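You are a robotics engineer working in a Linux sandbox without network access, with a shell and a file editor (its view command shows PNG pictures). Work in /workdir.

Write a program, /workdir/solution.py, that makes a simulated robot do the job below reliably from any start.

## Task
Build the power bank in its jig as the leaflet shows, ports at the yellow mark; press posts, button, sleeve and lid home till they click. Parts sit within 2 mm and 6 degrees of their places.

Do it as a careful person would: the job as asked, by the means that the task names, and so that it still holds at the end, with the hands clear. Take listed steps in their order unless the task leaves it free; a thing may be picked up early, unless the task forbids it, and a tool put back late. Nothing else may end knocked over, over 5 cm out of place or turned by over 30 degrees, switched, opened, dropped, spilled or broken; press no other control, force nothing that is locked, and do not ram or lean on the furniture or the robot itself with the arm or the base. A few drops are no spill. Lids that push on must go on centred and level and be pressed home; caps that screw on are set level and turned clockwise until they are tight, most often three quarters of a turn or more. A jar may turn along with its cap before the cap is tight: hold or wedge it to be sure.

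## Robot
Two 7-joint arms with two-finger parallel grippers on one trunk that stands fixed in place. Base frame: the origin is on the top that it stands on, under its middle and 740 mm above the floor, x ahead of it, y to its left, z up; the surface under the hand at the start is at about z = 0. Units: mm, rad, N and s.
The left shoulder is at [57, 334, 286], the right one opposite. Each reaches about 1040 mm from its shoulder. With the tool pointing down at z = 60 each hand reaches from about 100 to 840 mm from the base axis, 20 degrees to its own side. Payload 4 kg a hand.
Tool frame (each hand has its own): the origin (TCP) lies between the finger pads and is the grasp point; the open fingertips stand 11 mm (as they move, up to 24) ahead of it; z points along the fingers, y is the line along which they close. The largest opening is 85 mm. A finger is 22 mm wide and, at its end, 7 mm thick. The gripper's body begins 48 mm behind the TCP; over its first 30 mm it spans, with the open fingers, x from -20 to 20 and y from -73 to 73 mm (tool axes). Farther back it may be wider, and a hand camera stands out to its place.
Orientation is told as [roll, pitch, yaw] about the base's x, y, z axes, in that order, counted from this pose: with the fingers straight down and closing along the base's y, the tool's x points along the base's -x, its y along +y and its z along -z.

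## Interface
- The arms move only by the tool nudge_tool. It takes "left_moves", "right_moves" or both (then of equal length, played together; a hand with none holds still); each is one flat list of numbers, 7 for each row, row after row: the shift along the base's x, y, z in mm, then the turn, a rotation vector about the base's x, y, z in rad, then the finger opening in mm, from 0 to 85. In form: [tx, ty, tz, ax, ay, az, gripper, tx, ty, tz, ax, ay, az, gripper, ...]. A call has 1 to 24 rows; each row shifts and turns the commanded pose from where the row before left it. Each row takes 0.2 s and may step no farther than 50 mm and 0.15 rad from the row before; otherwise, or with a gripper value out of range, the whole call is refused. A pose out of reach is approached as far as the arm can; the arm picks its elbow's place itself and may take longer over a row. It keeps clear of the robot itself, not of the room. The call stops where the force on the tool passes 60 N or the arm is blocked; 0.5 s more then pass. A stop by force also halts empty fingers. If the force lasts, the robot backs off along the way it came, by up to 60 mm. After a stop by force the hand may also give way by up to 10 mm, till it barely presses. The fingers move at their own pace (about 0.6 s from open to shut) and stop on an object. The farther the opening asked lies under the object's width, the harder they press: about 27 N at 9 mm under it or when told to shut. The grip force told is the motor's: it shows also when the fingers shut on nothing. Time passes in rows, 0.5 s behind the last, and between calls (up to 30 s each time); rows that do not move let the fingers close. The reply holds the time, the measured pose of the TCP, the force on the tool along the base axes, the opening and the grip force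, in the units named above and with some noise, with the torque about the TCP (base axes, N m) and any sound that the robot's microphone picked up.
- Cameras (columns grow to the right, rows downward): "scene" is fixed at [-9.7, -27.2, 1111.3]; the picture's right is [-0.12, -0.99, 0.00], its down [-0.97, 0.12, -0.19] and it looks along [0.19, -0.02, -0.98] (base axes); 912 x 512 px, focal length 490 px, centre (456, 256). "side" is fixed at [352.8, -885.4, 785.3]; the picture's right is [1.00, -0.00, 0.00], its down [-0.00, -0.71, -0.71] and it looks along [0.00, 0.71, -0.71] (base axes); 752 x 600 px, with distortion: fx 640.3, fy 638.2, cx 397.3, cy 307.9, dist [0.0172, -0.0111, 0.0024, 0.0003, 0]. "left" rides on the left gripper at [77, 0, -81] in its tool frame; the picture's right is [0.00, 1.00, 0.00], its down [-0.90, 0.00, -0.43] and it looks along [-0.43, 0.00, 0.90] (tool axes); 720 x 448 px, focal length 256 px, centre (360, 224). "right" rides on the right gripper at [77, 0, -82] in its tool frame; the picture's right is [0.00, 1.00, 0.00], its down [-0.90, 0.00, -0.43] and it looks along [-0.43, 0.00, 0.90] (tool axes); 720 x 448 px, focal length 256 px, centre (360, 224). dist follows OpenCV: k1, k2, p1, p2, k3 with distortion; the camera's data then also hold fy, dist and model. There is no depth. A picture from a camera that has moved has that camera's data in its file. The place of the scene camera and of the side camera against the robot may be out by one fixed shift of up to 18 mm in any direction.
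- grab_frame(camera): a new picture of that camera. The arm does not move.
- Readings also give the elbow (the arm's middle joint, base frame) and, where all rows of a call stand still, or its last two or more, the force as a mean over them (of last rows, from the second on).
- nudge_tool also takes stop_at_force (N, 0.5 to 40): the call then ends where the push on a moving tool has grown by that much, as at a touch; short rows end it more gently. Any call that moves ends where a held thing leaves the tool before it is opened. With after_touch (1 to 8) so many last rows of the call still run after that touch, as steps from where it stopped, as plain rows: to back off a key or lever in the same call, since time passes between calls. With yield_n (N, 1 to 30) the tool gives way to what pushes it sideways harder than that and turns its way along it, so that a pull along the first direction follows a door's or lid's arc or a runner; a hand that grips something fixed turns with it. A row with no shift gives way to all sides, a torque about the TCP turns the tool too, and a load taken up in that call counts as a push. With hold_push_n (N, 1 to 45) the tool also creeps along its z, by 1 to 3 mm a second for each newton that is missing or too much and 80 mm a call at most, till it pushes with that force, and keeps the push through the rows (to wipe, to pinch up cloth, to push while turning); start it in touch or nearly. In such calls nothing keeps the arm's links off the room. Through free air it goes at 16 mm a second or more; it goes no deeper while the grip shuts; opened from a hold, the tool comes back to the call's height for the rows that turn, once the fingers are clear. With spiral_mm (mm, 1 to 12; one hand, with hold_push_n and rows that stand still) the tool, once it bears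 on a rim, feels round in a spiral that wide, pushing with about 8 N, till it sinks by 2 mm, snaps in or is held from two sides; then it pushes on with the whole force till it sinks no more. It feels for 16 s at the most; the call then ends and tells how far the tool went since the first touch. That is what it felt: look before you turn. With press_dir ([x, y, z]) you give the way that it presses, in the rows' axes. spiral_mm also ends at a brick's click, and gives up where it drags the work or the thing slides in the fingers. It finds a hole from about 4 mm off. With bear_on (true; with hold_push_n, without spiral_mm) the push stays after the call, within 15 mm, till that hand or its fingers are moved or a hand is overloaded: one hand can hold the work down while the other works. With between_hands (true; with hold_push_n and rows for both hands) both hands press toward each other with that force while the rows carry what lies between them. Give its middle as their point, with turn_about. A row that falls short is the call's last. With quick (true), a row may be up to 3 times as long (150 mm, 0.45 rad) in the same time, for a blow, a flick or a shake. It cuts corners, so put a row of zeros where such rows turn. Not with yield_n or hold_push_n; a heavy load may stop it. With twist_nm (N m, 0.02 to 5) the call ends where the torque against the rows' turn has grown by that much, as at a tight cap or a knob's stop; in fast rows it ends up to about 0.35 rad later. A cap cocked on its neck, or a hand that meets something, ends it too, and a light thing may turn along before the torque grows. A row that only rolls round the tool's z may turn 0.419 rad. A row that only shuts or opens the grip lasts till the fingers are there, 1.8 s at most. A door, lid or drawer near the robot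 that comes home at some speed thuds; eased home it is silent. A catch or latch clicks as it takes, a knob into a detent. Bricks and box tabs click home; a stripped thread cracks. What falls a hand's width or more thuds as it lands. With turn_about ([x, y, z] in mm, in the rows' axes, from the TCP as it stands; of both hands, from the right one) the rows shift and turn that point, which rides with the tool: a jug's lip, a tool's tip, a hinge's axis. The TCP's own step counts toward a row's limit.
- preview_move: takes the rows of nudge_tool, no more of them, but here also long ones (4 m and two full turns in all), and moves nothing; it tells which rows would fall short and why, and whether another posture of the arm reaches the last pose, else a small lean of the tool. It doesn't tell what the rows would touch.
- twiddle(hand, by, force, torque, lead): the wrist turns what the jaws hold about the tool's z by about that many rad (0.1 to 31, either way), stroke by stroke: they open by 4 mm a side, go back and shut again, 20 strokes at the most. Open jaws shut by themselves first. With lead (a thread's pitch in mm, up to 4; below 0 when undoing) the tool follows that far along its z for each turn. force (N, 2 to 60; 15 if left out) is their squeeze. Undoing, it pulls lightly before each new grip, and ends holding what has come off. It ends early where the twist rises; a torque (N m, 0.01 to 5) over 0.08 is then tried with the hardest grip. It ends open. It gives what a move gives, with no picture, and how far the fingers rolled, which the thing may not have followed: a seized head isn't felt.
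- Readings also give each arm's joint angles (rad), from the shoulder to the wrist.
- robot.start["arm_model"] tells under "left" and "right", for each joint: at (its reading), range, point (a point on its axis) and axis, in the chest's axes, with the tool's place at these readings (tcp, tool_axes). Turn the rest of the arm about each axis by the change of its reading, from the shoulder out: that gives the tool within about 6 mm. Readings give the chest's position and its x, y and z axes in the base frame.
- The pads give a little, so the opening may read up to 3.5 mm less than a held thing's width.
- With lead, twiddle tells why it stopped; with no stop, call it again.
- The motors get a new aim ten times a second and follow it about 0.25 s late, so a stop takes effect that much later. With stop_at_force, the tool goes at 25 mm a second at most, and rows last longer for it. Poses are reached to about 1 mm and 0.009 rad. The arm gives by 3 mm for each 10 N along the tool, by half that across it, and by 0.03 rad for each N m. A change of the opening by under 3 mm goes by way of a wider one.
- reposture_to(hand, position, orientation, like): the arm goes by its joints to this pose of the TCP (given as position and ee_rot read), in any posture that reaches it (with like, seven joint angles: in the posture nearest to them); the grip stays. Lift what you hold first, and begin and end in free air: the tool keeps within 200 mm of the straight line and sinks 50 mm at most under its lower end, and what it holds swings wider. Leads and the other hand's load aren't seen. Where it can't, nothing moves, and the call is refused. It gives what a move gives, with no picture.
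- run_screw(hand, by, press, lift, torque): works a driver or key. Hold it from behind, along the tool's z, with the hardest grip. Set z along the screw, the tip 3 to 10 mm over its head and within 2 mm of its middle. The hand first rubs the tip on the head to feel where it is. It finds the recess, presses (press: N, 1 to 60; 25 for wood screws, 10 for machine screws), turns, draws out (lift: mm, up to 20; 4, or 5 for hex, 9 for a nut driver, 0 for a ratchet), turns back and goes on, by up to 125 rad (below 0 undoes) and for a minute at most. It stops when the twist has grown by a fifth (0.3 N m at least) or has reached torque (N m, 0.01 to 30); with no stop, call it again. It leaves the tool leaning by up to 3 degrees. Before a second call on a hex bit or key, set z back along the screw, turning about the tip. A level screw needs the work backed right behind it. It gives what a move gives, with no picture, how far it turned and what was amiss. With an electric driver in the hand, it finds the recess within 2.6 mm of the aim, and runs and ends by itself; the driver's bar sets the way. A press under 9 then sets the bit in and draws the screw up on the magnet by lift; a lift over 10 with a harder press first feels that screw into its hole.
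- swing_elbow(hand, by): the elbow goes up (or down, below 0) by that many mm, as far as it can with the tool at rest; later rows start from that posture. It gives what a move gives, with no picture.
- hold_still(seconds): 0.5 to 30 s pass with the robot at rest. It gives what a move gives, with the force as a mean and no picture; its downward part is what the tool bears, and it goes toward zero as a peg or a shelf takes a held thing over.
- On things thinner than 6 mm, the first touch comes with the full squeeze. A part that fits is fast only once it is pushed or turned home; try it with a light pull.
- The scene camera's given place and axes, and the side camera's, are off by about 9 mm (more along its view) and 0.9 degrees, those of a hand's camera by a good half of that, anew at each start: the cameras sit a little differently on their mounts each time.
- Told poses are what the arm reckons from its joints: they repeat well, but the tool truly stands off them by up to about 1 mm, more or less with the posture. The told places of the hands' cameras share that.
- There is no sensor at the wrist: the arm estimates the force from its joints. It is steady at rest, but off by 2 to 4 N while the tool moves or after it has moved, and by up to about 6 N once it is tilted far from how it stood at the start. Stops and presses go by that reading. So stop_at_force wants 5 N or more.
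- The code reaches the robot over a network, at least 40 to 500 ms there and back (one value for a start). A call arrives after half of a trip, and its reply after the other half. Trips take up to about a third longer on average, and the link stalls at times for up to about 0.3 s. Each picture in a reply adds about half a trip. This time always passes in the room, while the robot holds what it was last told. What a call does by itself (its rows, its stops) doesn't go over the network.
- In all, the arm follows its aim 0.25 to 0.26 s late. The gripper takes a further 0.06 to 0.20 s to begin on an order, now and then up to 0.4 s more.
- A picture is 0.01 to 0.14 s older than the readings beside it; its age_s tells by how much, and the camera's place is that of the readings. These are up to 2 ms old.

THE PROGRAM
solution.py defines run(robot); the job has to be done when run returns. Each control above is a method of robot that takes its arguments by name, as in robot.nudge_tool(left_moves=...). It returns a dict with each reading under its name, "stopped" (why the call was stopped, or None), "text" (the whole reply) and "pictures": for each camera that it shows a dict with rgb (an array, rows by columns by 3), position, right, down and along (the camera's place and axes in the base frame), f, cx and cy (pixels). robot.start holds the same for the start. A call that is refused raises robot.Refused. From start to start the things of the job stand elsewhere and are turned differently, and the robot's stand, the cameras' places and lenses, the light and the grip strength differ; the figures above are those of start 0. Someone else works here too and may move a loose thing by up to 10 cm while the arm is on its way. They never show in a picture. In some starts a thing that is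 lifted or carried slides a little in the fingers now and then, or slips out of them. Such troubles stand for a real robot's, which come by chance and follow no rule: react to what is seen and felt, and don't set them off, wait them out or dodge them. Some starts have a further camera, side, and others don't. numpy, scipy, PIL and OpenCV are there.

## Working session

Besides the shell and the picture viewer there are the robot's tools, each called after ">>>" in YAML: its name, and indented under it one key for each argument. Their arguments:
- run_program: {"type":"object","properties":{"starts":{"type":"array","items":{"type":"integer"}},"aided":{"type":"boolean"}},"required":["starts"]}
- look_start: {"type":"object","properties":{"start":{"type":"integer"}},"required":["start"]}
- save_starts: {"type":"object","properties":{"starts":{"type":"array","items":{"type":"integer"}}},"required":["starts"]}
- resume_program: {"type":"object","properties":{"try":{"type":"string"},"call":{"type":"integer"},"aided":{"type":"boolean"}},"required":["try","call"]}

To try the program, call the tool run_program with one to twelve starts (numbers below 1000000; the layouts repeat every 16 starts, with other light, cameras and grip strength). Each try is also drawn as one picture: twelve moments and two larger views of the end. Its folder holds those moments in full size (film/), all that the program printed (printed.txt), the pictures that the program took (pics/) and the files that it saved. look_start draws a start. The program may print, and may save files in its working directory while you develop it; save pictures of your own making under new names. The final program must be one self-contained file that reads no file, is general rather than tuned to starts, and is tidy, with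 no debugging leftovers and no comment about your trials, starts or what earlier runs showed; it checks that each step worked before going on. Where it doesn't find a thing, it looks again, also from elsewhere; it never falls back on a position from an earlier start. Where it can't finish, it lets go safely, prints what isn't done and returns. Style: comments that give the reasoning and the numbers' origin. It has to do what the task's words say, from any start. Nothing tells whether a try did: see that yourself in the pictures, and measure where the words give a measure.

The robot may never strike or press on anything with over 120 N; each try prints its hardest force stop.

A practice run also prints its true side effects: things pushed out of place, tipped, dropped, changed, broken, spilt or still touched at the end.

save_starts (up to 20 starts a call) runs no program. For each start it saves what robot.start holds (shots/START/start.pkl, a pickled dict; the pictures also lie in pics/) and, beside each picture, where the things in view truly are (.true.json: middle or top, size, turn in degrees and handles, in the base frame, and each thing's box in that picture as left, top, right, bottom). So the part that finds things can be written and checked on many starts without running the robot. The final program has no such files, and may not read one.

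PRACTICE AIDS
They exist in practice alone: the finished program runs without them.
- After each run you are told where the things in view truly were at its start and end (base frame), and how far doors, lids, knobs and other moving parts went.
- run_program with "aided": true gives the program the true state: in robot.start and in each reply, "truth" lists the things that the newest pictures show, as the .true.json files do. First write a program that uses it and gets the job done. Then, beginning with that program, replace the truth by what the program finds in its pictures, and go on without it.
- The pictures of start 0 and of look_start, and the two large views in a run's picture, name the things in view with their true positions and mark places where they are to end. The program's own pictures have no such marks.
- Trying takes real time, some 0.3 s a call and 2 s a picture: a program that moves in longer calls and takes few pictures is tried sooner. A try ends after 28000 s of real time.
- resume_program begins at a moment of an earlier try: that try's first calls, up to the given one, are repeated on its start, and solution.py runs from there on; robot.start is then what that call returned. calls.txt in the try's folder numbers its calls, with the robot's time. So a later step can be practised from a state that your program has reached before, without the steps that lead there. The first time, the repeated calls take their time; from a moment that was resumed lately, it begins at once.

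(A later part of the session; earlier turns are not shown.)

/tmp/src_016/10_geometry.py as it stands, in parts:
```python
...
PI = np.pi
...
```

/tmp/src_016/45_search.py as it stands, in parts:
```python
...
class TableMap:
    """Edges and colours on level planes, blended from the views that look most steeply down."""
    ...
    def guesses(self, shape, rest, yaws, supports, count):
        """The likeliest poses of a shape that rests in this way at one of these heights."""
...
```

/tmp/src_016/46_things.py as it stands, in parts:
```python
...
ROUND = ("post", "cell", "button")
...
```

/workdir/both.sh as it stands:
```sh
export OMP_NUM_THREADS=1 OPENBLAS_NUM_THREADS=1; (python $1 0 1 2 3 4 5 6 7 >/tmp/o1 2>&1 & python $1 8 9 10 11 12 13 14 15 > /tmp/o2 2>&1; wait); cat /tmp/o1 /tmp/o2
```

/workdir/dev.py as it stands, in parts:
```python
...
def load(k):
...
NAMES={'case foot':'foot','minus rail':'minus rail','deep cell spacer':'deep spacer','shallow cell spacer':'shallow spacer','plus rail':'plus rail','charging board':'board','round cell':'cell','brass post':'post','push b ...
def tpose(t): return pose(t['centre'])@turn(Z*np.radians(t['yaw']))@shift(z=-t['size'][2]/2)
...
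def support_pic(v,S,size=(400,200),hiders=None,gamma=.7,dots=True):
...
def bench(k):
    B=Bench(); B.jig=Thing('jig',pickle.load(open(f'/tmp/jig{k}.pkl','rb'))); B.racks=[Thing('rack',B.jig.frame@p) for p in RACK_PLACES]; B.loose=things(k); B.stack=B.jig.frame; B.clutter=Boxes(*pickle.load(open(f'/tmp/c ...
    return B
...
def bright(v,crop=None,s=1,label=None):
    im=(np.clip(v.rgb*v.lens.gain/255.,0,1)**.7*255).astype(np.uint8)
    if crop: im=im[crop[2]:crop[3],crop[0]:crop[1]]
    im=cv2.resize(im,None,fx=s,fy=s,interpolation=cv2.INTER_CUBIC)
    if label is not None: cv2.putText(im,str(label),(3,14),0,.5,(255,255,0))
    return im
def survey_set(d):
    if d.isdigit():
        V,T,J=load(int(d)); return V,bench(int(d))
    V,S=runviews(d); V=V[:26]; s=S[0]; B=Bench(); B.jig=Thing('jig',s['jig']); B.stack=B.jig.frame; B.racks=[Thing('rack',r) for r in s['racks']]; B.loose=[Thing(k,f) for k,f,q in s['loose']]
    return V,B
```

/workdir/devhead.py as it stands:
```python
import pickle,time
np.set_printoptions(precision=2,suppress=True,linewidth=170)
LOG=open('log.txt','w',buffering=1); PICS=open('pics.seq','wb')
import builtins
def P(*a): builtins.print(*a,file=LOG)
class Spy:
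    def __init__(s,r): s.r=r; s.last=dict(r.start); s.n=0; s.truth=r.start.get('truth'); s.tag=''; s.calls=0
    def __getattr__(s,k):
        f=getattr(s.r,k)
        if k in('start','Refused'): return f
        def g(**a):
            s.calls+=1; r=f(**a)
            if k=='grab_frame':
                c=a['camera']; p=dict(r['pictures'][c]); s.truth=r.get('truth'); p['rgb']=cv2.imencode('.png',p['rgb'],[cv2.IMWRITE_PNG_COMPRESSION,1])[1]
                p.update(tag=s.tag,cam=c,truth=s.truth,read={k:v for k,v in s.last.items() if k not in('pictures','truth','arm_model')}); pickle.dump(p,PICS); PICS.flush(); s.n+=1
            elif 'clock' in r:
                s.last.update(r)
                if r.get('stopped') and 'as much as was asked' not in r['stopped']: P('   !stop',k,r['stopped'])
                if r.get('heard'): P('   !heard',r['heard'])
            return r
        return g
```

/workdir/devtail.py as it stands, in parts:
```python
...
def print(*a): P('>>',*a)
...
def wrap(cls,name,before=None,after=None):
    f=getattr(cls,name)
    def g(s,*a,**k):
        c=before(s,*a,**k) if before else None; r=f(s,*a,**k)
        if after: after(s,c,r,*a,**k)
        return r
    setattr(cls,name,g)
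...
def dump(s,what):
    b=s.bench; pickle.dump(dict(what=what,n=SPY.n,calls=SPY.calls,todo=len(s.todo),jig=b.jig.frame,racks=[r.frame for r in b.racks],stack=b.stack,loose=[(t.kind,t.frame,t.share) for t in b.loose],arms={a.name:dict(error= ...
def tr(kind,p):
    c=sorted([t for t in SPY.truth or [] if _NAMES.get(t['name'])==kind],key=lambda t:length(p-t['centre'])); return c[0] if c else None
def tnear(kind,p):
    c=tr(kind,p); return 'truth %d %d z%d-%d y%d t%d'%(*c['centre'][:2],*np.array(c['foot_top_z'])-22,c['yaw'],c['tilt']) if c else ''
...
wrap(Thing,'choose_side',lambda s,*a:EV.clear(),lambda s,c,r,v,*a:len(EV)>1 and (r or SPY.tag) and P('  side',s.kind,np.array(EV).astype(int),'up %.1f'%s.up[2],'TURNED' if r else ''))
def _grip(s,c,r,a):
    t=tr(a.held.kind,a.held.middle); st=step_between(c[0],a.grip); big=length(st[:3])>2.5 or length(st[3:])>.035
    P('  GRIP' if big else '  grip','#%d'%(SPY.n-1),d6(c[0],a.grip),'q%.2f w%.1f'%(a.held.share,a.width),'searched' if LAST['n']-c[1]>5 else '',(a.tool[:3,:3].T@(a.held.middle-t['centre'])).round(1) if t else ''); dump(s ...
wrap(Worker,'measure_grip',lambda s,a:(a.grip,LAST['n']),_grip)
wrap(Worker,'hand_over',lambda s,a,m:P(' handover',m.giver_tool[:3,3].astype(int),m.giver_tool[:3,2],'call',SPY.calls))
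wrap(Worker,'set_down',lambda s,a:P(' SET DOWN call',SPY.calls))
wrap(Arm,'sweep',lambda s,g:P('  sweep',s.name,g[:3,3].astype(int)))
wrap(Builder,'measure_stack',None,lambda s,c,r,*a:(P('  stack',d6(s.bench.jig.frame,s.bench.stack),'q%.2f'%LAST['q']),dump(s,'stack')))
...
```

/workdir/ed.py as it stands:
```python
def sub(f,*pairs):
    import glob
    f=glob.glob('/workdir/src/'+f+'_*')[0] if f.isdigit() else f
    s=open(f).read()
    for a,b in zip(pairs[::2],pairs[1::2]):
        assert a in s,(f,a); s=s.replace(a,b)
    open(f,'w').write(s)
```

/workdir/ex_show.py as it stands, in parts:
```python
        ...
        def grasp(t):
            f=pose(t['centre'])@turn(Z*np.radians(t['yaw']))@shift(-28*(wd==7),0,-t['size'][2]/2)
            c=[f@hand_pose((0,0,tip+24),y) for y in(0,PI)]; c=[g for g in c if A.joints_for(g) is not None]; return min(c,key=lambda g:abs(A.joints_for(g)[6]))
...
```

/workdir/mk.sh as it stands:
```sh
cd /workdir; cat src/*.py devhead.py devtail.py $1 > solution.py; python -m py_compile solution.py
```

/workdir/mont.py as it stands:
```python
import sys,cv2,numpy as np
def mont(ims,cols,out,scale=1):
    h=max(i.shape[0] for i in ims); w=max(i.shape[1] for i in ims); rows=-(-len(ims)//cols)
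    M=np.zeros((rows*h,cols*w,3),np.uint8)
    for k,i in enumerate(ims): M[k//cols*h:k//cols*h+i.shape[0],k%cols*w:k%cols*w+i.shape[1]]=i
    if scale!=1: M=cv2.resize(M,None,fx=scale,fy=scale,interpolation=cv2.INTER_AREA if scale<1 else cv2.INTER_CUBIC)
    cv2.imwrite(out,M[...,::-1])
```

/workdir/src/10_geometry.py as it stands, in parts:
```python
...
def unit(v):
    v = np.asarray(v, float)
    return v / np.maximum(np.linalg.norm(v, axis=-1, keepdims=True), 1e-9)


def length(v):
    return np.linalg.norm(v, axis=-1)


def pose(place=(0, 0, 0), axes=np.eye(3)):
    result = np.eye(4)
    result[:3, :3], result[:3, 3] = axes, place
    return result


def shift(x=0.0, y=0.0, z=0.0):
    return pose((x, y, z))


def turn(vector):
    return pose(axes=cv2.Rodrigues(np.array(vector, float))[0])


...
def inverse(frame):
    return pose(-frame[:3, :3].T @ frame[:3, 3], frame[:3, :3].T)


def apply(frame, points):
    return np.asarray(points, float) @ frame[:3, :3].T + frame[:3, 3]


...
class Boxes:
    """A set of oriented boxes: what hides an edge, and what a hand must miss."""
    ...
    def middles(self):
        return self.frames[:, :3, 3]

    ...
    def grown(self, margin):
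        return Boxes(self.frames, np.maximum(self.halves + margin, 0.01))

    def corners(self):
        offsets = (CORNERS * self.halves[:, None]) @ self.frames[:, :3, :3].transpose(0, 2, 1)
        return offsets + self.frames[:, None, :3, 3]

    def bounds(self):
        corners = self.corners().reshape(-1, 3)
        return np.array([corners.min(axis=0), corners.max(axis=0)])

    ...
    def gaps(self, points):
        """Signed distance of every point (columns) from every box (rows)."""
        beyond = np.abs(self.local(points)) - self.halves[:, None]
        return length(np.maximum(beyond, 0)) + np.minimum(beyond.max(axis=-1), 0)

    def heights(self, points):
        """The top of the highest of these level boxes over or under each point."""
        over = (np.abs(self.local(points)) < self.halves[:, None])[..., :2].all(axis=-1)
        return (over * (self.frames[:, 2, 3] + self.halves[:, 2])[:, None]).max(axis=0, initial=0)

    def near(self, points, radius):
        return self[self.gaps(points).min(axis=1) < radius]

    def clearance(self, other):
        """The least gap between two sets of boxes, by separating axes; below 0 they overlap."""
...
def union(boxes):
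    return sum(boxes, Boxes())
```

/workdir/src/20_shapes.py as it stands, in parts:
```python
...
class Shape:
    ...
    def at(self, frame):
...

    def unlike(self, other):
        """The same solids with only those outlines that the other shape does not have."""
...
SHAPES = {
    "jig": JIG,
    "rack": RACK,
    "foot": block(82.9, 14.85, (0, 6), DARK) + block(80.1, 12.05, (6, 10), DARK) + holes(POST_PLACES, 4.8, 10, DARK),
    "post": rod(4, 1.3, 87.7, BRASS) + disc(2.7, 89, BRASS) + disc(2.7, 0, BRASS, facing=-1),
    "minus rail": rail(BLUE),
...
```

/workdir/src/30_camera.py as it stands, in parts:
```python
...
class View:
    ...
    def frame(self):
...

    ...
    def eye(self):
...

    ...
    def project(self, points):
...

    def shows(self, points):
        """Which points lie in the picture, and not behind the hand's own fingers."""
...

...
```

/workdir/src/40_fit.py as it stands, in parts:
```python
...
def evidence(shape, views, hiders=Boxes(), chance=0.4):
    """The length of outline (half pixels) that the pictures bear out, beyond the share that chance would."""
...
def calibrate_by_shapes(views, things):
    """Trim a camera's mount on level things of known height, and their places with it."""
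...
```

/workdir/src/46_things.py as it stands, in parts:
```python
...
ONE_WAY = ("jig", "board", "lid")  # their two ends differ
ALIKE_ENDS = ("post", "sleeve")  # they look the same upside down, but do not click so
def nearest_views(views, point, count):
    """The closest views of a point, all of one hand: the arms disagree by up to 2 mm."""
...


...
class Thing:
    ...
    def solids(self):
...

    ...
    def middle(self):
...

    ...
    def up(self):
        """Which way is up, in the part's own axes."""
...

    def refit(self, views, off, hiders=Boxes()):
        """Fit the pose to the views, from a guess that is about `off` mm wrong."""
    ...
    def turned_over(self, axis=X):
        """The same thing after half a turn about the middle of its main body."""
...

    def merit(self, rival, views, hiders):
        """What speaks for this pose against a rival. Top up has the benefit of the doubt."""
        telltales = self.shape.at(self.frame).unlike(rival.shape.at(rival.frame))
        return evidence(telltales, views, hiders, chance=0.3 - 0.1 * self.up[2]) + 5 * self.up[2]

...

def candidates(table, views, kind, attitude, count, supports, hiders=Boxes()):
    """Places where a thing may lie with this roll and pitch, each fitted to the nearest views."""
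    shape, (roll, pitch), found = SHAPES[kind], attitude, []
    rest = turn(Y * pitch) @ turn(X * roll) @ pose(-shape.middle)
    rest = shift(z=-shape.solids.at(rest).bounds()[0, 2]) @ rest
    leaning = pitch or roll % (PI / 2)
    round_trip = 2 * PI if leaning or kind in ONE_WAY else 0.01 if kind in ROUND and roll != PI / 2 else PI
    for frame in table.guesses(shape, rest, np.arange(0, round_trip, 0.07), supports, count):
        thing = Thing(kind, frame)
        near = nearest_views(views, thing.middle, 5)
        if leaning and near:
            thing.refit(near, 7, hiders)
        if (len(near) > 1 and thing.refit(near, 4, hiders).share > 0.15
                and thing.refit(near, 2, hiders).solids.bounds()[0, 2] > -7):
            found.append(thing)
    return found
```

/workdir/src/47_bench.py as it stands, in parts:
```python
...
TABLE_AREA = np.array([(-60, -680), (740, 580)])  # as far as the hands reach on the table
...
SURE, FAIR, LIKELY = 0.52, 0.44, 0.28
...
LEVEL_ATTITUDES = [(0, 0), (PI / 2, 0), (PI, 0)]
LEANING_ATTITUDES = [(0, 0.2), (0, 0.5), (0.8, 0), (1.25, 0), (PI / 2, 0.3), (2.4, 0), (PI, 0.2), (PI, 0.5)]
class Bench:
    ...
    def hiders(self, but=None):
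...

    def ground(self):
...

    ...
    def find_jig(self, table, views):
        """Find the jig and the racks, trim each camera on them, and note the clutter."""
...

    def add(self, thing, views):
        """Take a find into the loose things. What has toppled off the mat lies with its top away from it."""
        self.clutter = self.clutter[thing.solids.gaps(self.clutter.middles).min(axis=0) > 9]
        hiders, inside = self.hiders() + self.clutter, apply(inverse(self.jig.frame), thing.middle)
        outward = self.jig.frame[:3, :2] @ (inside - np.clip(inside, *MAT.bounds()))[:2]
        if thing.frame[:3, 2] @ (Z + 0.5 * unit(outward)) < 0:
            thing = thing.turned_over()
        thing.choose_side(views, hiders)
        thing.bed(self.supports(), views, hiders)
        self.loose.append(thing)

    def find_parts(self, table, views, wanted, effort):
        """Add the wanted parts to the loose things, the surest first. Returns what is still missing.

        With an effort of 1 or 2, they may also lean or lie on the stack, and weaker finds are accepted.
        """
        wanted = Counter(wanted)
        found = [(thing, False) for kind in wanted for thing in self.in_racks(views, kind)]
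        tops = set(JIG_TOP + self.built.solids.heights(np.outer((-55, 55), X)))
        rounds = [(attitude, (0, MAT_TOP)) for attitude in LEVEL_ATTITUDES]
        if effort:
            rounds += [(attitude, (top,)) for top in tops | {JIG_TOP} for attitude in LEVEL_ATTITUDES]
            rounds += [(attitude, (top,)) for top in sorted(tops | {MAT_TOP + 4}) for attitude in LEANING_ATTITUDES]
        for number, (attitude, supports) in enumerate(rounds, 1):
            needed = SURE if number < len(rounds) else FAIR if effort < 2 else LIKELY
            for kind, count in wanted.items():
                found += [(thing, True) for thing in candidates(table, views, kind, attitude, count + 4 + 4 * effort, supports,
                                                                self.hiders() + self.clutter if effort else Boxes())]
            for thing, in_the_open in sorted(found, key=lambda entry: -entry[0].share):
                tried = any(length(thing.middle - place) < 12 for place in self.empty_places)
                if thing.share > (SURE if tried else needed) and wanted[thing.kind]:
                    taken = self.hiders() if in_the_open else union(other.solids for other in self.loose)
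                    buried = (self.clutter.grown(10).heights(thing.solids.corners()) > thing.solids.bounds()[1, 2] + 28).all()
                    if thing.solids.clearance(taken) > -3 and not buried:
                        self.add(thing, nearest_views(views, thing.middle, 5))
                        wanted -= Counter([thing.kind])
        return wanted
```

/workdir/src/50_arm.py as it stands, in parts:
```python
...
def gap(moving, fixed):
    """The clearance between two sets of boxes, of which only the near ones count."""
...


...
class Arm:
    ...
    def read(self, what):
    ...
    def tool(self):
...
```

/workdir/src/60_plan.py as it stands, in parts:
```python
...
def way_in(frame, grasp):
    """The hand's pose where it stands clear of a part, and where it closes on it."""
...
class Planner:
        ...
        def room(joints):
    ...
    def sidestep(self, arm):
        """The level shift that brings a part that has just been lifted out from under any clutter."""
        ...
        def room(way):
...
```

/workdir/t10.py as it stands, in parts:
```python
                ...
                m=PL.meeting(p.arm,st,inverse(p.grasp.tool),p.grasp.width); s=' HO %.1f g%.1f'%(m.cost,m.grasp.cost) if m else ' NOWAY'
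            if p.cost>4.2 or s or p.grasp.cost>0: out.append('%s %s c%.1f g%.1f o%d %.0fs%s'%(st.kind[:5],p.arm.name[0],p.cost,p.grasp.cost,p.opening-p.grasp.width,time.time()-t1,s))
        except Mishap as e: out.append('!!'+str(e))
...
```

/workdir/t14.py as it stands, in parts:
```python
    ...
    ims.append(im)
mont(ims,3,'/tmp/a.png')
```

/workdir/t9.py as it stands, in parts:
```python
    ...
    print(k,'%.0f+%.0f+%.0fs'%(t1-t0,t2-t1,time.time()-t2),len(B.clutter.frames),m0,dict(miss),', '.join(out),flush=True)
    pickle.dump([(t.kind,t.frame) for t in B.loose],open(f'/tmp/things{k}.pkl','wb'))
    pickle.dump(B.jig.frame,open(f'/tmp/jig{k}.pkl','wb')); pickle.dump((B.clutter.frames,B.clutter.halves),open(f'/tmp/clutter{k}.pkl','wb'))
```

```bash
cd /workdir && python - <<'EOF'
from ed import sub
sub('47','thing = thing.turned_over()\n','thing.frame = thing.turned_over().refit(views, 1.5, hiders).frame\n')
s=open('src/46_things.py').read()
a=s.index('    def merit(self'); b=s.index('def candidates')
s=s[:a]+'''    def merit(self, axis, views, hiders):
        """What speaks for this pose against the one turned over. Top up has the benefit of the doubt."""
        telltales = self.shape.at(self.frame).unlike(self.shape.at(self.turned_over(axis).frame))
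        return evidence(telltales, views, hiders, chance=0.3 - 0.1 * self.up[2]) + 5 * self.up[2]

    def choose_side(self, views, hiders):
        """Turned over or end for end, only details differ. Returns whether it had been taken wrongly."""
        axes = () if self.kind in ALIKE_ENDS or self.top_seen else (Z, X, Y, Z) if self.kind in ONE_WAY else (X,)
        before = self.frame
        for axis in axes:
            other = self.turned_over(axis).refit(views, 1.5, hiders)
            if other.merit(axis, views, hiders) > self.merit(axis, views, hiders) + 12:
                self.frame, self.share = other.frame, other.share
        return self.frame is not before


'''+s[b:]
open('src/46_things.py','w').write(s)
EOF
cat > t15.py <<'EOF'
from dev import *
ims=[]
for k in (0,1,5,6,7,9,15):
    V,B=survey_set(str(k))
    for t in B.loose:
        if t.kind=='cell' and abs(t.up[2])<.5:
            N=nearest_views(V,t.middle,5); H=B.hiders(t)+B.clutter; t.refit(N,1.5,H); o=t.turned_over().refit(N,1.5,H)
            print(k,t.middle.astype(int),t.frame[:2,2],'q %.2f %.2f'%(t.share,o.share),int(t.merit(X,N,H)),int(o.merit(X,N,H)),(o.middle-t.middle).round(1))
            A=[v for v in V if v.shows(t.middle[None])[0]]
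            for sgn in (1,-1):
                v=max(A,key=lambda v:sgn*unit(v.eye-t.middle)@t.frame[:3,2]/length(v.eye-t.middle))
                p=v.project(apply(t.frame,[(0,0,32.5+32.5*sgn)]))[0]; M=np.c_[np.eye(2)*5,90-5*p]
                im=cv2.warpAffine(bright(v),M,(180,180),flags=cv2.INTER_CUBIC); cv2.putText(im,'%d %s'%(k,'+-'[sgn<0]),(3,14),0,.5,(255,255,0)); ims.append(im)
mont(ims,8,'/tmp/a.png')
EOF
python t15.py
```

```text
0 [168 247   6] [-1.  0.] q 0.74 0.68 18 -3 [ 2.4  0.  -0.1]
1 [321 424  10] [0.02 1.  ] q 0.72 0.71 19 21 [-0.  -2.5  0.3]
5 [209 361   8] [-0.98  0.18] q 0.73 0.70 13 0 [ 2.3 -0.4 -0.2]
6 [ 223 -314    8] [ 1.   -0.03] q 0.68 0.71 55 10 [-2.4  0.1  0.4]
6 [ 161 -268    9] [ 0.94 -0.35] q 0.67 0.70 55 28 [-2.2  0.9  0. ]
6 [293 420   7] [-0.03 -1.  ] q 0.60 0.61 25 -8 [-0.   2.4 -0.5]
7 [464 279   8] [ 1.   -0.05] q 0.77 0.74 38 29 [-2.2  0.1 -0. ]
7 [123 424   8] [-0. -1.] q 0.65 0.66 37 10 [-0.   2.3 -0. ]
9 [305 429   7] [ 0.06 -1.  ] q 0.58 0.61 21 0 [0.1 2.4 0.7]
15 [352 422   7] [-0.04  1.  ] q 0.69 0.67 6 13 [ 0.1 -2.3 -0.3]
```

View /tmp/a.png

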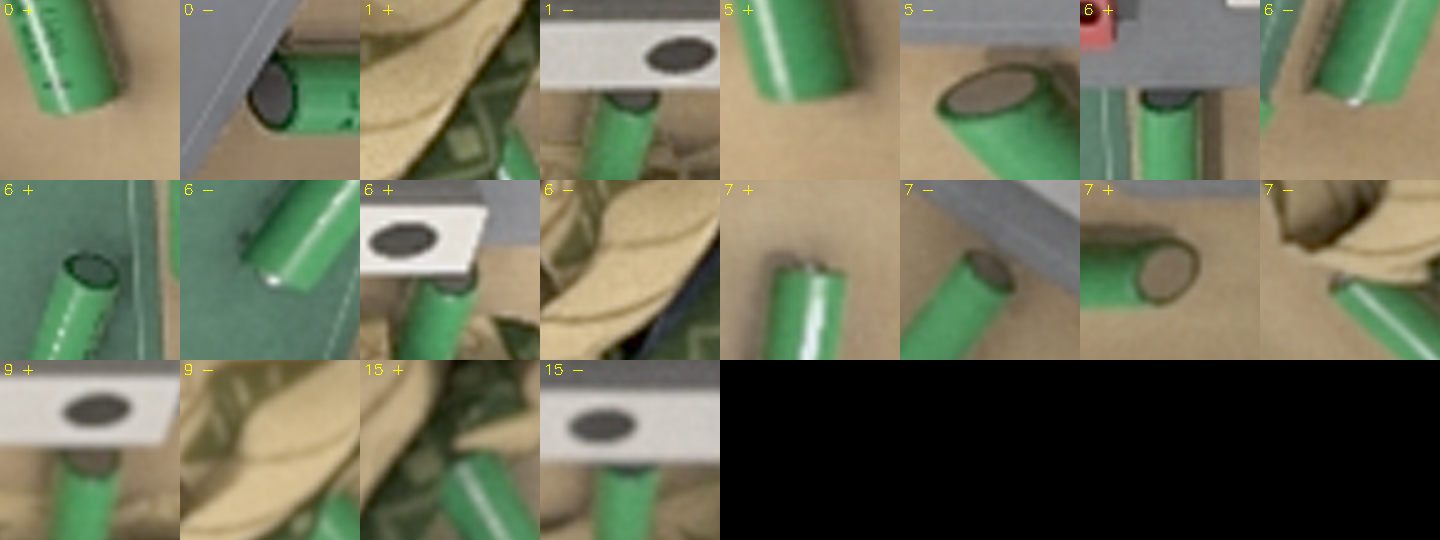

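```bash
cd /workdir && cat > t12.py <<'EOF'
from dev import *
import collections
R=collections.defaultdict(list); ims=[]
for f in sorted(glob.glob('/tmp/holds_017*')):
  H=pickle.load(open(f,'rb'))
  for h in H:
    if h['kind'] in ALIKE_ENDS: continue
    l=h['looks'][0]; L=[l for l in h['looks'] if l['truth'] and abs(l['truth']['tilt']-90)>12]
    ok=not L or (L[0]['truth']['tilt']<90)==((L[0]['view'].tool@h['grip'])[2,2]>0)
    av=h['aim']; tr=sorted([t for t in av[-1].truth if NAMES[t['name']]==h['kind']],key=lambda t:length(av[-1].tool[:3,3]-t['centre']))
    if not tr: continue
    t=Thing(h['kind'],av[-1].tool@h['grip']); t.frame=pose(tr[0]['centre']-t.middle)@t.frame; t.refit(av,2).refit(av,1)
    if not ok: t=t.turned_over().refit(av,1.5)
    s=[]
    for ax in ((X,Y,Z) if h['kind'] in ONE_WAY else (X,)):
        o=t.turned_over(ax).refit(av,1.5); s.append('%d'%(t.merit(ax,av,Boxes())-o.merit(ax,av,Boxes())))
    if h['kind'] in ROUND: s[0]+='(%d)'%(t.merit(X,av[-1:],Boxes())-o.merit(X,av[-1:],Boxes()))
    key=h['kind'],'up' if t.up[2]>.9 else 'air' if t.middle[2]>100 else 'lying'
    R[key].append('/'.join(s)+('' if ok else '!')+('' if L else '?'))
    if key[0]=='cell' and key[1]!='up':
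        im=support_pic(av[-1],t.shape.at(t.frame),(300,150),dots=False); cv2.putText(im,f[-6:-4]+' '+R[key][-1],(3,14),0,.5,(255,255,0)); ims.append(im)
for k,r in sorted(R.items()): print(k,*r[:20])
mont(ims,5,'/tmp/a.png')
EOF
python t12.py
```

```text
('board', 'up') 227/227/190 216/216/150 195/195/133 230/230/228
('button', 'up') 106(60) 79(36) 103(50) 107(52)! 107(52)
('cell', 'air') 72(35) 76(42) 71(41)
('cell', 'lying') -22(-21)! 20(23)? 6(22) -3(8)?
('cell', 'up') 160(88) 156(77) 161(82) 148(84) 154(85) 135(67) 159(78) 138(65) 145(71) 147(76) 168(90) 166(86) 104(49) 140(69) 147(77) 147(70) 163(81) 170(84) 142(65) 157(83)
('deep spacer', 'air') 617
('deep spacer', 'lying') 0!
('deep spacer', 'up') 1664 1861 1741 1743 1816
('foot', 'up') 281 767 975 778 765 990 856 711 847
('minus rail', 'up') 365 348 326 351 327 322
('plus rail', 'up') 172 347 259 263
('shallow spacer', 'up') 1107 1841 1657 1880
```

View /tmp/a.png

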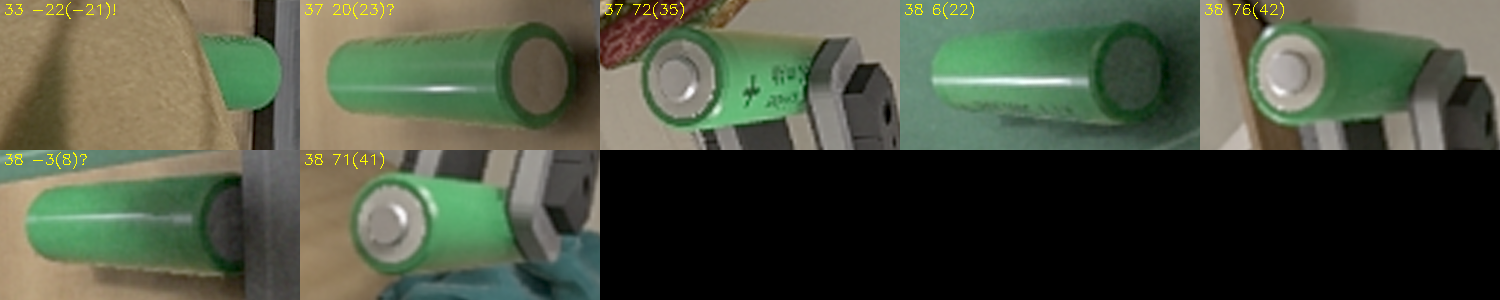

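```bash
cd /workdir && python - <<'EOF'
from ed import sub
sub('46','''        return evidence(telltales, views, hiders, chance''','''        if self.kind in ROUND:  # from farther off, the rings on their ends run together
            views = [view for view in views if length(view.eye - self.middle) < 190]
        return evidence(telltales, views, hiders, chance''')
sub('/workdir/devtail.py','def _grip(s,c,r,a):','def _grip(s,c,r,a,**k):',"lambda s,a:(a.grip,LAST['n'])","lambda s,a,**k:(a.grip,LAST['n'])",
"wrap(Arm,'sweep'","""wrap(Planner,'sidestep',None,lambda s,c,r,a:r.any() and P('  sidestep',r))
wrap(Bench,'add',None,lambda s,c,r,t,v:SPY.tag and P('  found',t.kind,t.middle.astype(int),t.up,'q%.2f'%t.share,tnear(t.kind,t.middle)))
wrap(Bench,'find_parts',lambda *a:time.process_time(),lambda s,c,r,*a:(r or SPY.tag) and P('  search %ds, effort %d, missing'%(time.process_time()-c,a[-1]),dict(r)))
wrap(Arm,'sweep'""")
EOF
cat > t16.py <<'EOF'
from dev import *
ims=[]
for k in map(int,sys.argv[1:]):
    V,T,J=load(k); V,B=survey_set(str(k)); M=TableMap(V,*TABLE_AREA)
    for h in('left','right'): calibrate_by_shapes([v for v in V if v.h==h],[B.jig]+B.racks)
    G=M.guesses(SHAPES['cell'],np.eye(4),[0],(0,8),30)
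    for x in T:
        if x['name']=='round cell' and x['tilt']<5:
            t=Thing('cell',tpose(x)); N=nearest_views(V,t.middle,5); t.refit(N,2); d=[length(g[:2,3]-t.middle[:2]) for g in G]
            if t.share<.56 or np.argmin(d)>7 or min(d)>6:
                print(k,t.middle.astype(int),'q%.2f'%t.share,'rank',np.argmin(d),'d%.1f'%min(d),len(N),'withhid %.2f'%t.refit(N,2,B.hiders().near(t.middle,1e4)[B.hiders().gaps(t.middle)[:,0]>40]).share)
                ims+=[support_pic(v,t.shape.at(t.frame),(150,110),dots=True) for v in (N*3)[:5]]
mont(ims,10,'/tmp/a.png')
EOF
python t16.py 1 8 11 12 14 15
```

```text
1 [ 394 -415   34] q0.50 rank 2 d1.2 5 withhid 0.51
1 [ 608 -334   33] q0.52 rank 4 d0.5 5 withhid 0.53
11 [398 329  43] q0.49 rank 0 d0.8 5 withhid 0.49
11 [417 404  42] q0.54 rank 5 d0.2 5 withhid 0.54
12 [395 297  42] q0.53 rank 0 d0.7 5 withhid 0.54
12 [ 244 -366   34] q0.52 rank 4 d1.2 5 withhid 0.52
12 [ 290 -102   41] q0.53 rank 2 d1.6 5 withhid 0.52
14 [585 350  33] q0.52 rank 4 d2.4 5 withhid 0.52
14 [186 397  35] q0.52 rank 5 d2.0 5 withhid 0.52
15 [221 278  34] q0.52 rank 0 d0.8 5 withhid 0.51
```

View /tmp/a.png

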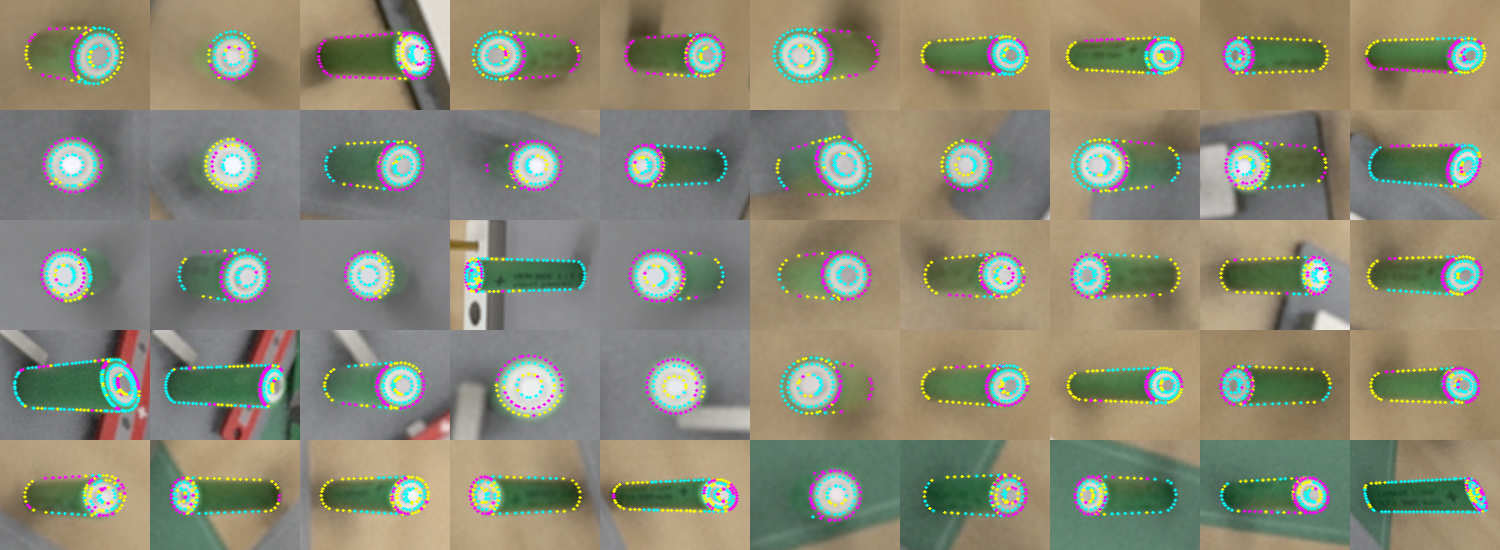

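```bash
cd /workdir && cat > t16.py <<'EOF'
from dev import *
for k in map(int,sys.argv[1:]):
    V,T,J=load(k); M=TableMap(V,*TABLE_AREA); B=Bench(); B.find_jig(M,V)
    C=candidates(M,V,'cell',(0,0),10,(0,8))
    for x in T:
        if x['name']=='round cell':
            t=min(C,key=lambda t:length(t.middle-x['centre'])); print(k,np.array(x['centre']).astype(int),x['tilt'],(t.middle-x['centre']).round(0),'%.2f'%t.share,B.clutter.grown(10).heights(t.solids.corners()).min(),'%.1f'%t.solids.clearance(B.hiders()))
    print([round(float(t.share),2) for t in C])
EOF
python t16.py 1 8 12
```

```text
1 [259 112  42] 0 [-1.  1. -1.] 0.68 0.0 76.6
1 [322 425   9] 90 [ -18. -293.   32.] 0.69 93.0 30.6
1 [305 131  42] 0 [-1.  1. -1.] 0.69 93.0 30.6
1 [ 393 -415   34] 0 [ 1. -0.  1.] 0.51 103.0 38.7
1 [ 607 -335   34] 0 [ 2.  1. -1.] 0.52 93.0 113.7
1 [455 -96  42] 0 [ 1.  1. -0.] 0.64 93.0 29.3
[0.68, 0.69, 0.51, 0.64, 0.52]
8 [471 259  42] 0 [1. 1. 1.] 0.58 68.0 68.2
8 [299 188  42] 0 [ 1.  0. -0.] 0.63 88.0 76.6
8 [461  63  42] 0 [ 2.  1. -0.] 0.67 128.0 37.0
8 [ 424 -154   42] 0 [0. 0. 0.] 0.69 0.0 42.3
8 [ 401 -232   42] 0 [ 0.  0. -0.] 0.64 0.0 95.0
8 [ 138 -250   34] 0 [-0. -1. -0.] 0.59 73.0 157.8
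[0.59, 0.58, 0.69, 0.64, 0.63, 0.67]
12 [171 165  34] 0 [-1.  1. -1.] 0.56 0.0 113.4
12 [240 133  42] 0 [-0.  1. -1.] 0.64 0.0 44.2
12 [396 297  42] 0 [-0.  0.  1.] 0.53 0.0 80.1
12 [ 244 -367   34] 0 [1. 1. 0.] 0.52 98.0 40.2
12 [ 291 -103   42] 0 [-1.  0. -0.] 0.52 93.0 42.1
12 [410 -27  42] 0 [ 0.  1. -0.] 0.57 93.0 34.9
[0.53, 0.56, 0.52, 0.64, 0.52, 0.57, 0.17]
```

```bash
cd /workdir && python - <<'EOF'
from ed import sub
sub('47','''        self.clutter = self.clutter[thing.solids.gaps(self.clutter.middles).min(axis=0) > 9]
''','''        self.clear_clutter(thing)
''','''    def add(self, thing''','''    def clear_clutter(self, thing):
        """A part's own features are no clutter; nor are lone ones, which are mismatches."""
        clutter = self.clutter[thing.solids.gaps(self.clutter.middles).min(axis=0) > 12]
        apart = length((clutter.middles[:, None] - clutter.middles)[..., :2])
        self.clutter = clutter[((apart > 15) & (apart < 60)).sum(axis=1) > 3]

    def add(self, thing''',
'''                if thing.share > (SURE if tried else needed) and wanted[thing.kind]:
                    taken = self.hiders() if in_the_open else union(other.solids for other in self.loose)
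                    buried = (self.clutter.grown(10).heights(thing.solids.corners()) > thing.solids.bounds()[1, 2] + 28).all()
                    if thing.solids.clearance(taken) > -3 and not buried:
                        self.add(thing, nearest_views(views, thing.middle, 5))
                        wanted -= Counter([thing.kind])
''','''                taken = self.hiders() if in_the_open else union(other.solids for other in self.loose)
                if thing.share > (SURE if tried else needed) and wanted[thing.kind] and thing.solids.clearance(taken) > -3:
                    self.add(thing, nearest_views(views, thing.middle, 5))
                    wanted -= Counter([thing.kind])
''')
sub('/workdir/t9.py',"    pickle.dump([(t.kind","""    print('   clutter in the middle',B.clutter.middles[np.abs(apply(inverse(B.jig.frame),B.clutter.middles)[:,0])<400].astype(int).tolist())
    pickle.dump([(t.kind""")
open('t9.py','a').write('''    if k%4==1:
        out=[]; t0=time.time()
        for kind in ('cell','post','board','button','deep spacer'):
            F=[(t.share,a,t) for a in LEVEL_ATTITUDES+LEANING_ATTITUDES[:4] for t in candidates(M,V,kind,a,9,(8,),B.hiders()+B.clutter) if t.solids.clearance(B.hiders())>-3]
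            out+=['%s %.2f %s %s'%(kind,q,np.round(a,1),t.middle.astype(int)) for q,a,t in sorted(F,key=lambda f:-f[0])[:2]]
        print('   false',*out,'%ds'%(time.time()-t0),sep=' | ')
''')
EOF
time sh both.sh t9.py
```

```text
Still running in the background as job /tmp/bash_jobs.1000/1cf885960fc4 (pid 4957).
```

```bash
cat /tmp/bash_jobs.1000/1cf885960fc4/stdout | cut -c1-520
```

```text
0 7+53+0s 261 {} {} butt 78(9,), cell 70(9,), cell 63(9,), cell 62(9,), cell 58(9,), cell 69(0,)(ly -1.0 -0.0 [0])
   clutter in the middle []
1 7+41+0s 91 {} {} butt 78(9,), cell 68(9,), cell 67(9,), cell 60(0,)(ly 0.0 1.0 [0]), cell 51(9,), cell 50(9,)
   clutter in the middle []
   false | cell 0.27 [0.8 0. ] [286 454  50] | cell 0.18 [1.2 0. ] [ 574 -128   30] | post 0.33 [0.  0.2] [276 475  35] | post 0.30 [1.2 0. ] [ 564 -138   27] | board 0.25 [0.8 0. ] [-10 208  16] | board 0.24 [1.6 0. ] [ -5 207   7] | button 0.49 [1.6 0. ] [218  96  16] | button 0.38 [1.2 0. ] [344 570  17] | deep spacer 0.24 [1.2 0. ] [ 404 -324    9] | deep spacer 0.22 [1.6 0. ] [403 324  10] | 87s
2 5+35+0s 74 {} {} butt 78(9,), cell 72(9,), cell 69(9,), cell 67(9,), cell 65(9,), cell 61(9,), cell 54(9,), deep 53(-24,)
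   clutter in the middle []
3 5+35+0s 111 {} {} butt 74(9,), cell 71(9,), cell 71(9,), cell 67(9,), cell 65(9,), cell 57(9,), cell 54(9,)
   clutter in the middle []
4 6+33+0s 145 {} {} butt 76(9,), cell 64(9,), cell 61(9,), cell 60(9,), cell 59(9,), cell 58(9,), cell 57(9,)
   clutter in the middle []
5 6+57+0s 92 {} {} butt 81(9,), cell 65(9,), cell 63(9,), cell 59(9,), cell 56(9,), cell 53(9,), cell 69(0,)(ly -1.0 0.2 [0]), boar 56(-164, 227, 227, 163)
   clutter in the middle []
   false | cell 0.24 [1.2 0. ] [ 214 -288   23] | cell 0.18 [1.2 0. ] [ 571 -120   26] | post 0.32 [0.  0.2] [300 493  45] | post 0.31 [1.6 0. ] [471 487  11] | board 0.55 [3.1 0. ] [ 254 -275    2] | board 0.31 [3.1 0. ] [ 257 -251    3] | button 0.35 [1.2 0. ] [342 569  14] | button 0.29 [1.2 0. ] [343 568  22] | deep spacer 0.29 [1.2 0. ] [218   8  22] | deep spacer 0.26 [1.6 0. ] [203  10  22] | 104s
6 7+47+4s 108 {'cell': 1} {} butt 84(9,), cell 68(9,), cell 60(9,), cell 57(9,), cell 69(0,)(ly -1.0 0.0 [0]), cell 67(0,)(ly -0.9 0.4 [0]), cell 60(0,)(ly 0.0 1.0 [0])
   clutter in the middle []
7 8+46+0s 83 {} {} butt 82(9,), cell 66(9,), cell 64(9,), cell 64(9,), cell 64(9,), cell 77(0,)(ly 1.0 -0.1 [0]), cell 64(0,)(ly 0.0 1.0 [0])
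   clutter in the middle []
8 7+36+0s 114 {} {} cell 69(9,), cell 63(9,), cell 62(9,), cell 58(9,), cell 58(9,), butt 56(9,)
   clutter in the middle []
9 7+40+0s 132 {} {} butt 82(9,), cell 67(9,), cell 63(9,), cell 59(9,), cell 57(9,), cell 52(9,), cell 52(0,)(ly -0.1 1.0 [0]) !!d2.9 t3 y1
   clutter in the middle []
   false | cell 0.21 [1.6 0. ] [   4 -258   10] | cell 0.18 [1.2 0. ] [ 572 -114   24] | post 0.33 [1.2 0. ] [416 547  37] | post 0.32 [1.6 0. ] [468 489  10] | board 0.20 [1.6 0. ] [   0 -207   11] | board 0.20 [1.6 0. ] [   9 -197    9] | button 0.31 [0.8 0. ] [326 538  27] | button 0.30 [1.2 0. ] [326 538  27] | deep spacer 0.30 [1.6 0. ] [ 381 -376   15] | deep spacer 0.19 [1.6 0. ] [ 449 -228    6] | 93s
10 5+32+0s 144 {} {} butt 81(9,), cell 70(9,), cell 69(9,), cell 66(9,), cell 66(9,), cell 63(9,), cell 59(9,)
   clutter in the middle []
11 6+36+0s 64 {} {} butt 83(9,), cell 73(9,), cell 69(9,), cell 67(9,), cell 63(9,), cell 54(9,), cell 49(9,)
   clutter in the middle []
12 6+50+0s 119 {} {} butt 78(9,), cell 63(9,), cell 55(9,), cell 52(9,), cell 52(9,), cell 51(9,), post 48, boar 47
   clutter in the middle []
13 6+37+0s 140 {} {} shal 83 !!d0.5 t3 y0, butt 83(9,), cell 68(9,), cell 65(9,), cell 65(9,), cell 64(9,), cell 58(9,)
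   clutter in the middle []
   false | cell 0.33 [1.6 0. ] [ 239 -364   12] | cell 0.29 [0.8 0. ] [ 251 -335   31] | post 0.46 [1.6 0. ] [470 488  14] | post 0.43 [1.2 0. ] [335 461  27] | board 0.26 [0.8 0. ] [ -12 -205   15] | board 0.26 [1.2 0. ] [227 -14  13] | button 0.29 [1.2 0. ] [352 576  19] | button 0.25 [1.2 0. ] [502 501   7] | deep spacer 0.24 [1.6 0. ] [ 379 -379   18] | deep spacer 0.24 [1.2 0. ] [403 326   9] | 105s
14 8+45+0s 106 {} {} butt 80(9,), cell 58(9,), cell 58(9,), cell 57(9,), cell 57(9,), cell 51(9,), cell 51(9,)
   clutter in the middle []
15 8+47+0s 130 {} {} butt 78(9,), cell 67(9,), cell 60(9,), cell 59(9,), cell 56(9,), cell 61(0,)(ly -0.0 1.0 [0]), cell 51(9,)
   clutter in the middle []
```

```bash
cd /workdir && python - <<'EOF'
from ed import sub
sub('46','''        if (len(near) > 1 and thing.refit(near, 4, hiders).share > 0.15
                and thing.refit(near, 2, hiders).solids.bounds()[0, 2] > -7):
            found.append(thing)
''','''        if len(near) > 1 and thing.refit(near, 4, hiders).share > 0.15:
            found.append(thing.refit(near, 2, hiders))
''')
sub('47','''                taken = self.hiders() if in_the_open else union(other.solids for other in self.loose)
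''','''                taken = (self.hiders() + self.ground().grown(-3) if in_the_open
                         else union(other.solids for other in self.loose))
''')
sub('/workdir/t10.py',"            if p.cost>4.2","""            a=p.arm; a.held=p.thing; a.grip=inverse(p.grasp.tool); a.readings[a.name+'_grip_width']=p.grasp.width; a.aim=shift(z=25)@way_in(p.thing.frame,p.grasp)[1]; w=PL.sidestep(a); a.held=None
            if w.any(): s+=' side%s z%s cam%s'%(w.astype(int),a.aim[:3,2].round(1),a.aim[:3,0].round(1))
            if p.cost>4.2""")
EOF
time sh both.sh t10.py
```

```text
0 19s foot r c6.1 g2.5 o14 0s | cell l c6.8 g2.8 o14 4s HO 1.5 g1.5 | plus  r c6.8 g3.1 o14 1s | board r c5.5 g2.0 o14 0s | lid r c3.5 g1.0 o14 0s
1 18s foot r c4.9 g0.8 o14 0s | cell l c7.2 g2.8 o13 2s HO 1.5 g1.5 side[-31 -31   0] z[ 0.   0.5 -0.9] cam[-0.  -0.9 -0.5] | board r c3.6 g1.0 o14 0s
2 20s foot l c6.3 g2.0 o9 0s | minus r c4.5 g0.0 o14 1s | deep  l c4.8 g0.8 o14 4s HO 2.2 g2.2 | cell l c4.0 g1.0 o14 2s | cell l c4.5 g1.0 o14 1s | cell l c4.8 g2.0 o14 1s | lid l c4.3 g1.0 o14 0s
3 16s cell r c4.8 g2.0 o14 1s | board r c3.9 g1.0 o14 0s | sleev r c2.5 g0.6 o14 0s HO 0.0 g0.0
4 16s deep  r c6.2 g2.5 o9 0s | cell r c4.5 g2.0 o14 1s
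5 16s deep  r c4.5 g1.0 o14 0s | cell r c5.1 g2.0 o14 1s | cell l c6.4 g2.8 o14 1s HO 1.5 g1.5 | plus  l c4.8 g0.0 o5 1s | board r c4.4 g1.0 o14 0s | lid r c3.3 g1.0 o14 0s
6 15s foot r c4.7 g0.8 o14 0s | cell l c4.8 g2.0 o14 1s | cell r c6.2 g2.8 o14 3s HO 1.5 g1.5 | cell r c7.4 g2.8 o14 1s HO 1.5 g1.5 | cell r c12.8 g2.8 o14 1s HO 1.5 g1.5 side[-45   0   0] z[ 0.   0.5 -0.9] cam[-0.  -0.9 -0.5]
7 16s foot l c5.6 g2.0 o14 0s | deep  l c3.4 g1.0 o14 0s | cell l c5.4 g2.0 o14 1s | cell l c4.3 g0.8 o14 2s HO 1.8 g1.5 | cell l c22.8 g2.0 o14 1s HO 6.8 g3.5 side[-31  31   0] z[-0.  -0.5 -0.9] cam[ 0.   0.9 -0.5] | plus  r c5.0 g2.0 o14 0s | board r c8.5 g5.0 o14 0s
8 20s foot r c5.2 g1.0 o14 0s | deep  r c3.8 g1.5 o14 1s | cell r c5.2 g2.0 o14 0s | board r c6.6 g3.0 o14 0s | butto r c5.3 g2.0 o9 1s
9 18s cell l c8.8 g2.8 o14 2s HO 1.5 g1.5 side[  0 -45   0] z[-0.   0.4 -0.9] cam[ 0.1 -0.9 -0.4] | shall l c4.8 g2.0 o14 0s
10 22s cell r c4.3 g1.0 o14 1s | cell r c4.7 g1.0 o14 1s | shall l c3.7 g1.5 o14 0s | plus  r c6.2 g3.1 o14 0s | butto r c3.3 g1.0 o14 2s
11 20s foot l c6.3 g2.0 o14 0s | minus r c5.8 g0.0 o14 0s | cell r c5.5 g2.0 o14 1s | shall r c6.8 g2.5 o14 0s | plus  l c3.7 g0.8 o14 0s
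12 20s foot l c6.0 g2.0 o14 0s | minus r c4.5 g0.0 o14 1s | cell r c4.1 g1.0 o14 0s
13 16s foot l c5.3 g2.0 o14 0s | cell r c3.1 g1.0 o14 1s | cell l c4.4 g2.0 o14 0s | board r c5.5 g2.0 o14 0s | butto r c3.1 g1.0 o14 1s
14 17s foot l c10.6 g4.6 o14 0s | minus r c4.5 g0.0 o14 1s | cell r c4.3 g2.0 o14 1s | cell l c4.9 g2.0 o14 0s | lid l c6.8 g2.5 o14 0s
15 15s cell l c4.2 g2.0 o14 2s | cell l c4.4 g2.0 o14 1s | cell r c4.6 g2.0 o14 1s | cell l c12.6 g2.8 o13 1s HO 1.5 g1.5 side[  0 -45   0] z[-0.   0.5 -0.9] cam[ 0.  -0.9 -0.5]
real	2m28.538s
user	4m41.596s
sys	0m0.557s
```

```bash
cd /workdir && python t14.py 6 7 15
```

```text
6 1478 197 1.6554443836212158
[293.31 423.19   8.33] [ 0.03  1.   -0.02] [-423.09  -86.09  -13.69]
7 1444 170 1.9037911891937256
[123.18 426.88   9.33] [0.   1.   0.01] [-426.31 -157.3   -12.67]
15 1685 230 2.0460238456726074
[352.62 422.56   8.65] [-0.04  1.    0.01] [-422.42  -25.84  -13.35]
```

View /tmp/a.png

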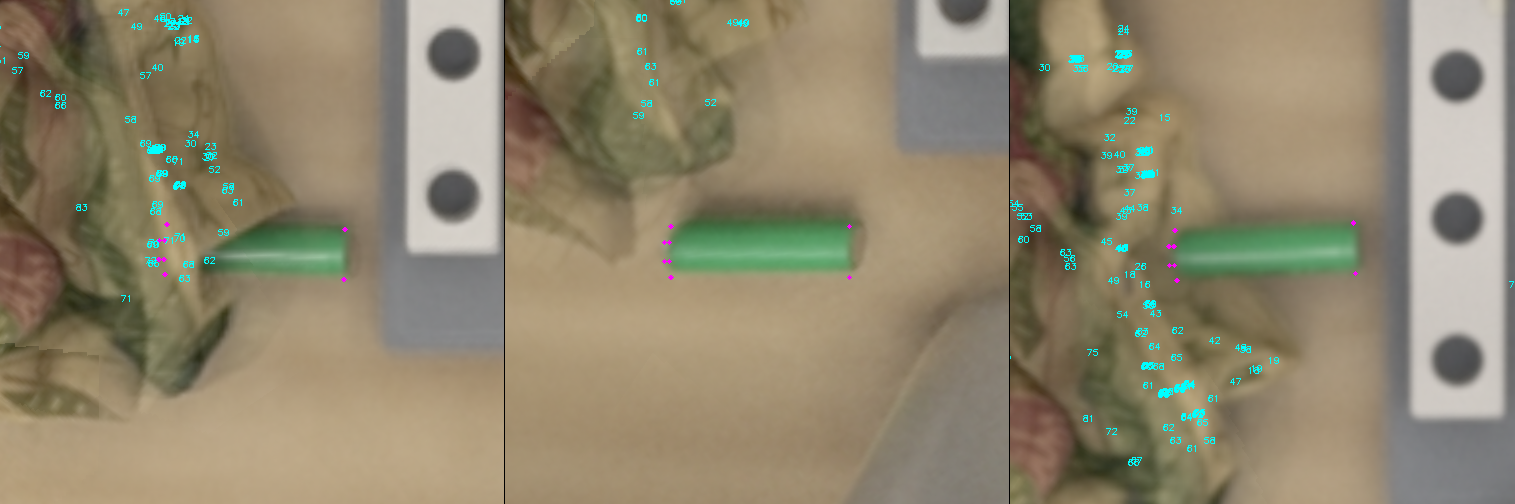

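```bash
cd /workdir && python - <<'EOF'
from ed import sub
sub('60','''            return min(gap(swept, self.bench.clutter), 3) if not way.any() or gap(swept, fixed) > 0 else -np.inf

        return max([0 * X] + [apply(turn(Z * eighth * PI / 4), 45 * X) for eighth in range(8)], key=room)
''','''            return gap(swept, self.bench.clutter) if not way.any() or gap(swept, fixed) > 0 else -np.inf

        ways = [0 * X] + [apply(turn(Z * eighth * PI / 4), 45 * X) for eighth in range(8)]
        return ways[0] if room(ways[0]) > 3 else max(ways, key=room)
''')
EOF
sh mk.sh; df -h /workdir | tail -1
```

```text
/dev/vda        252G  5.7G   76G   7% /
```

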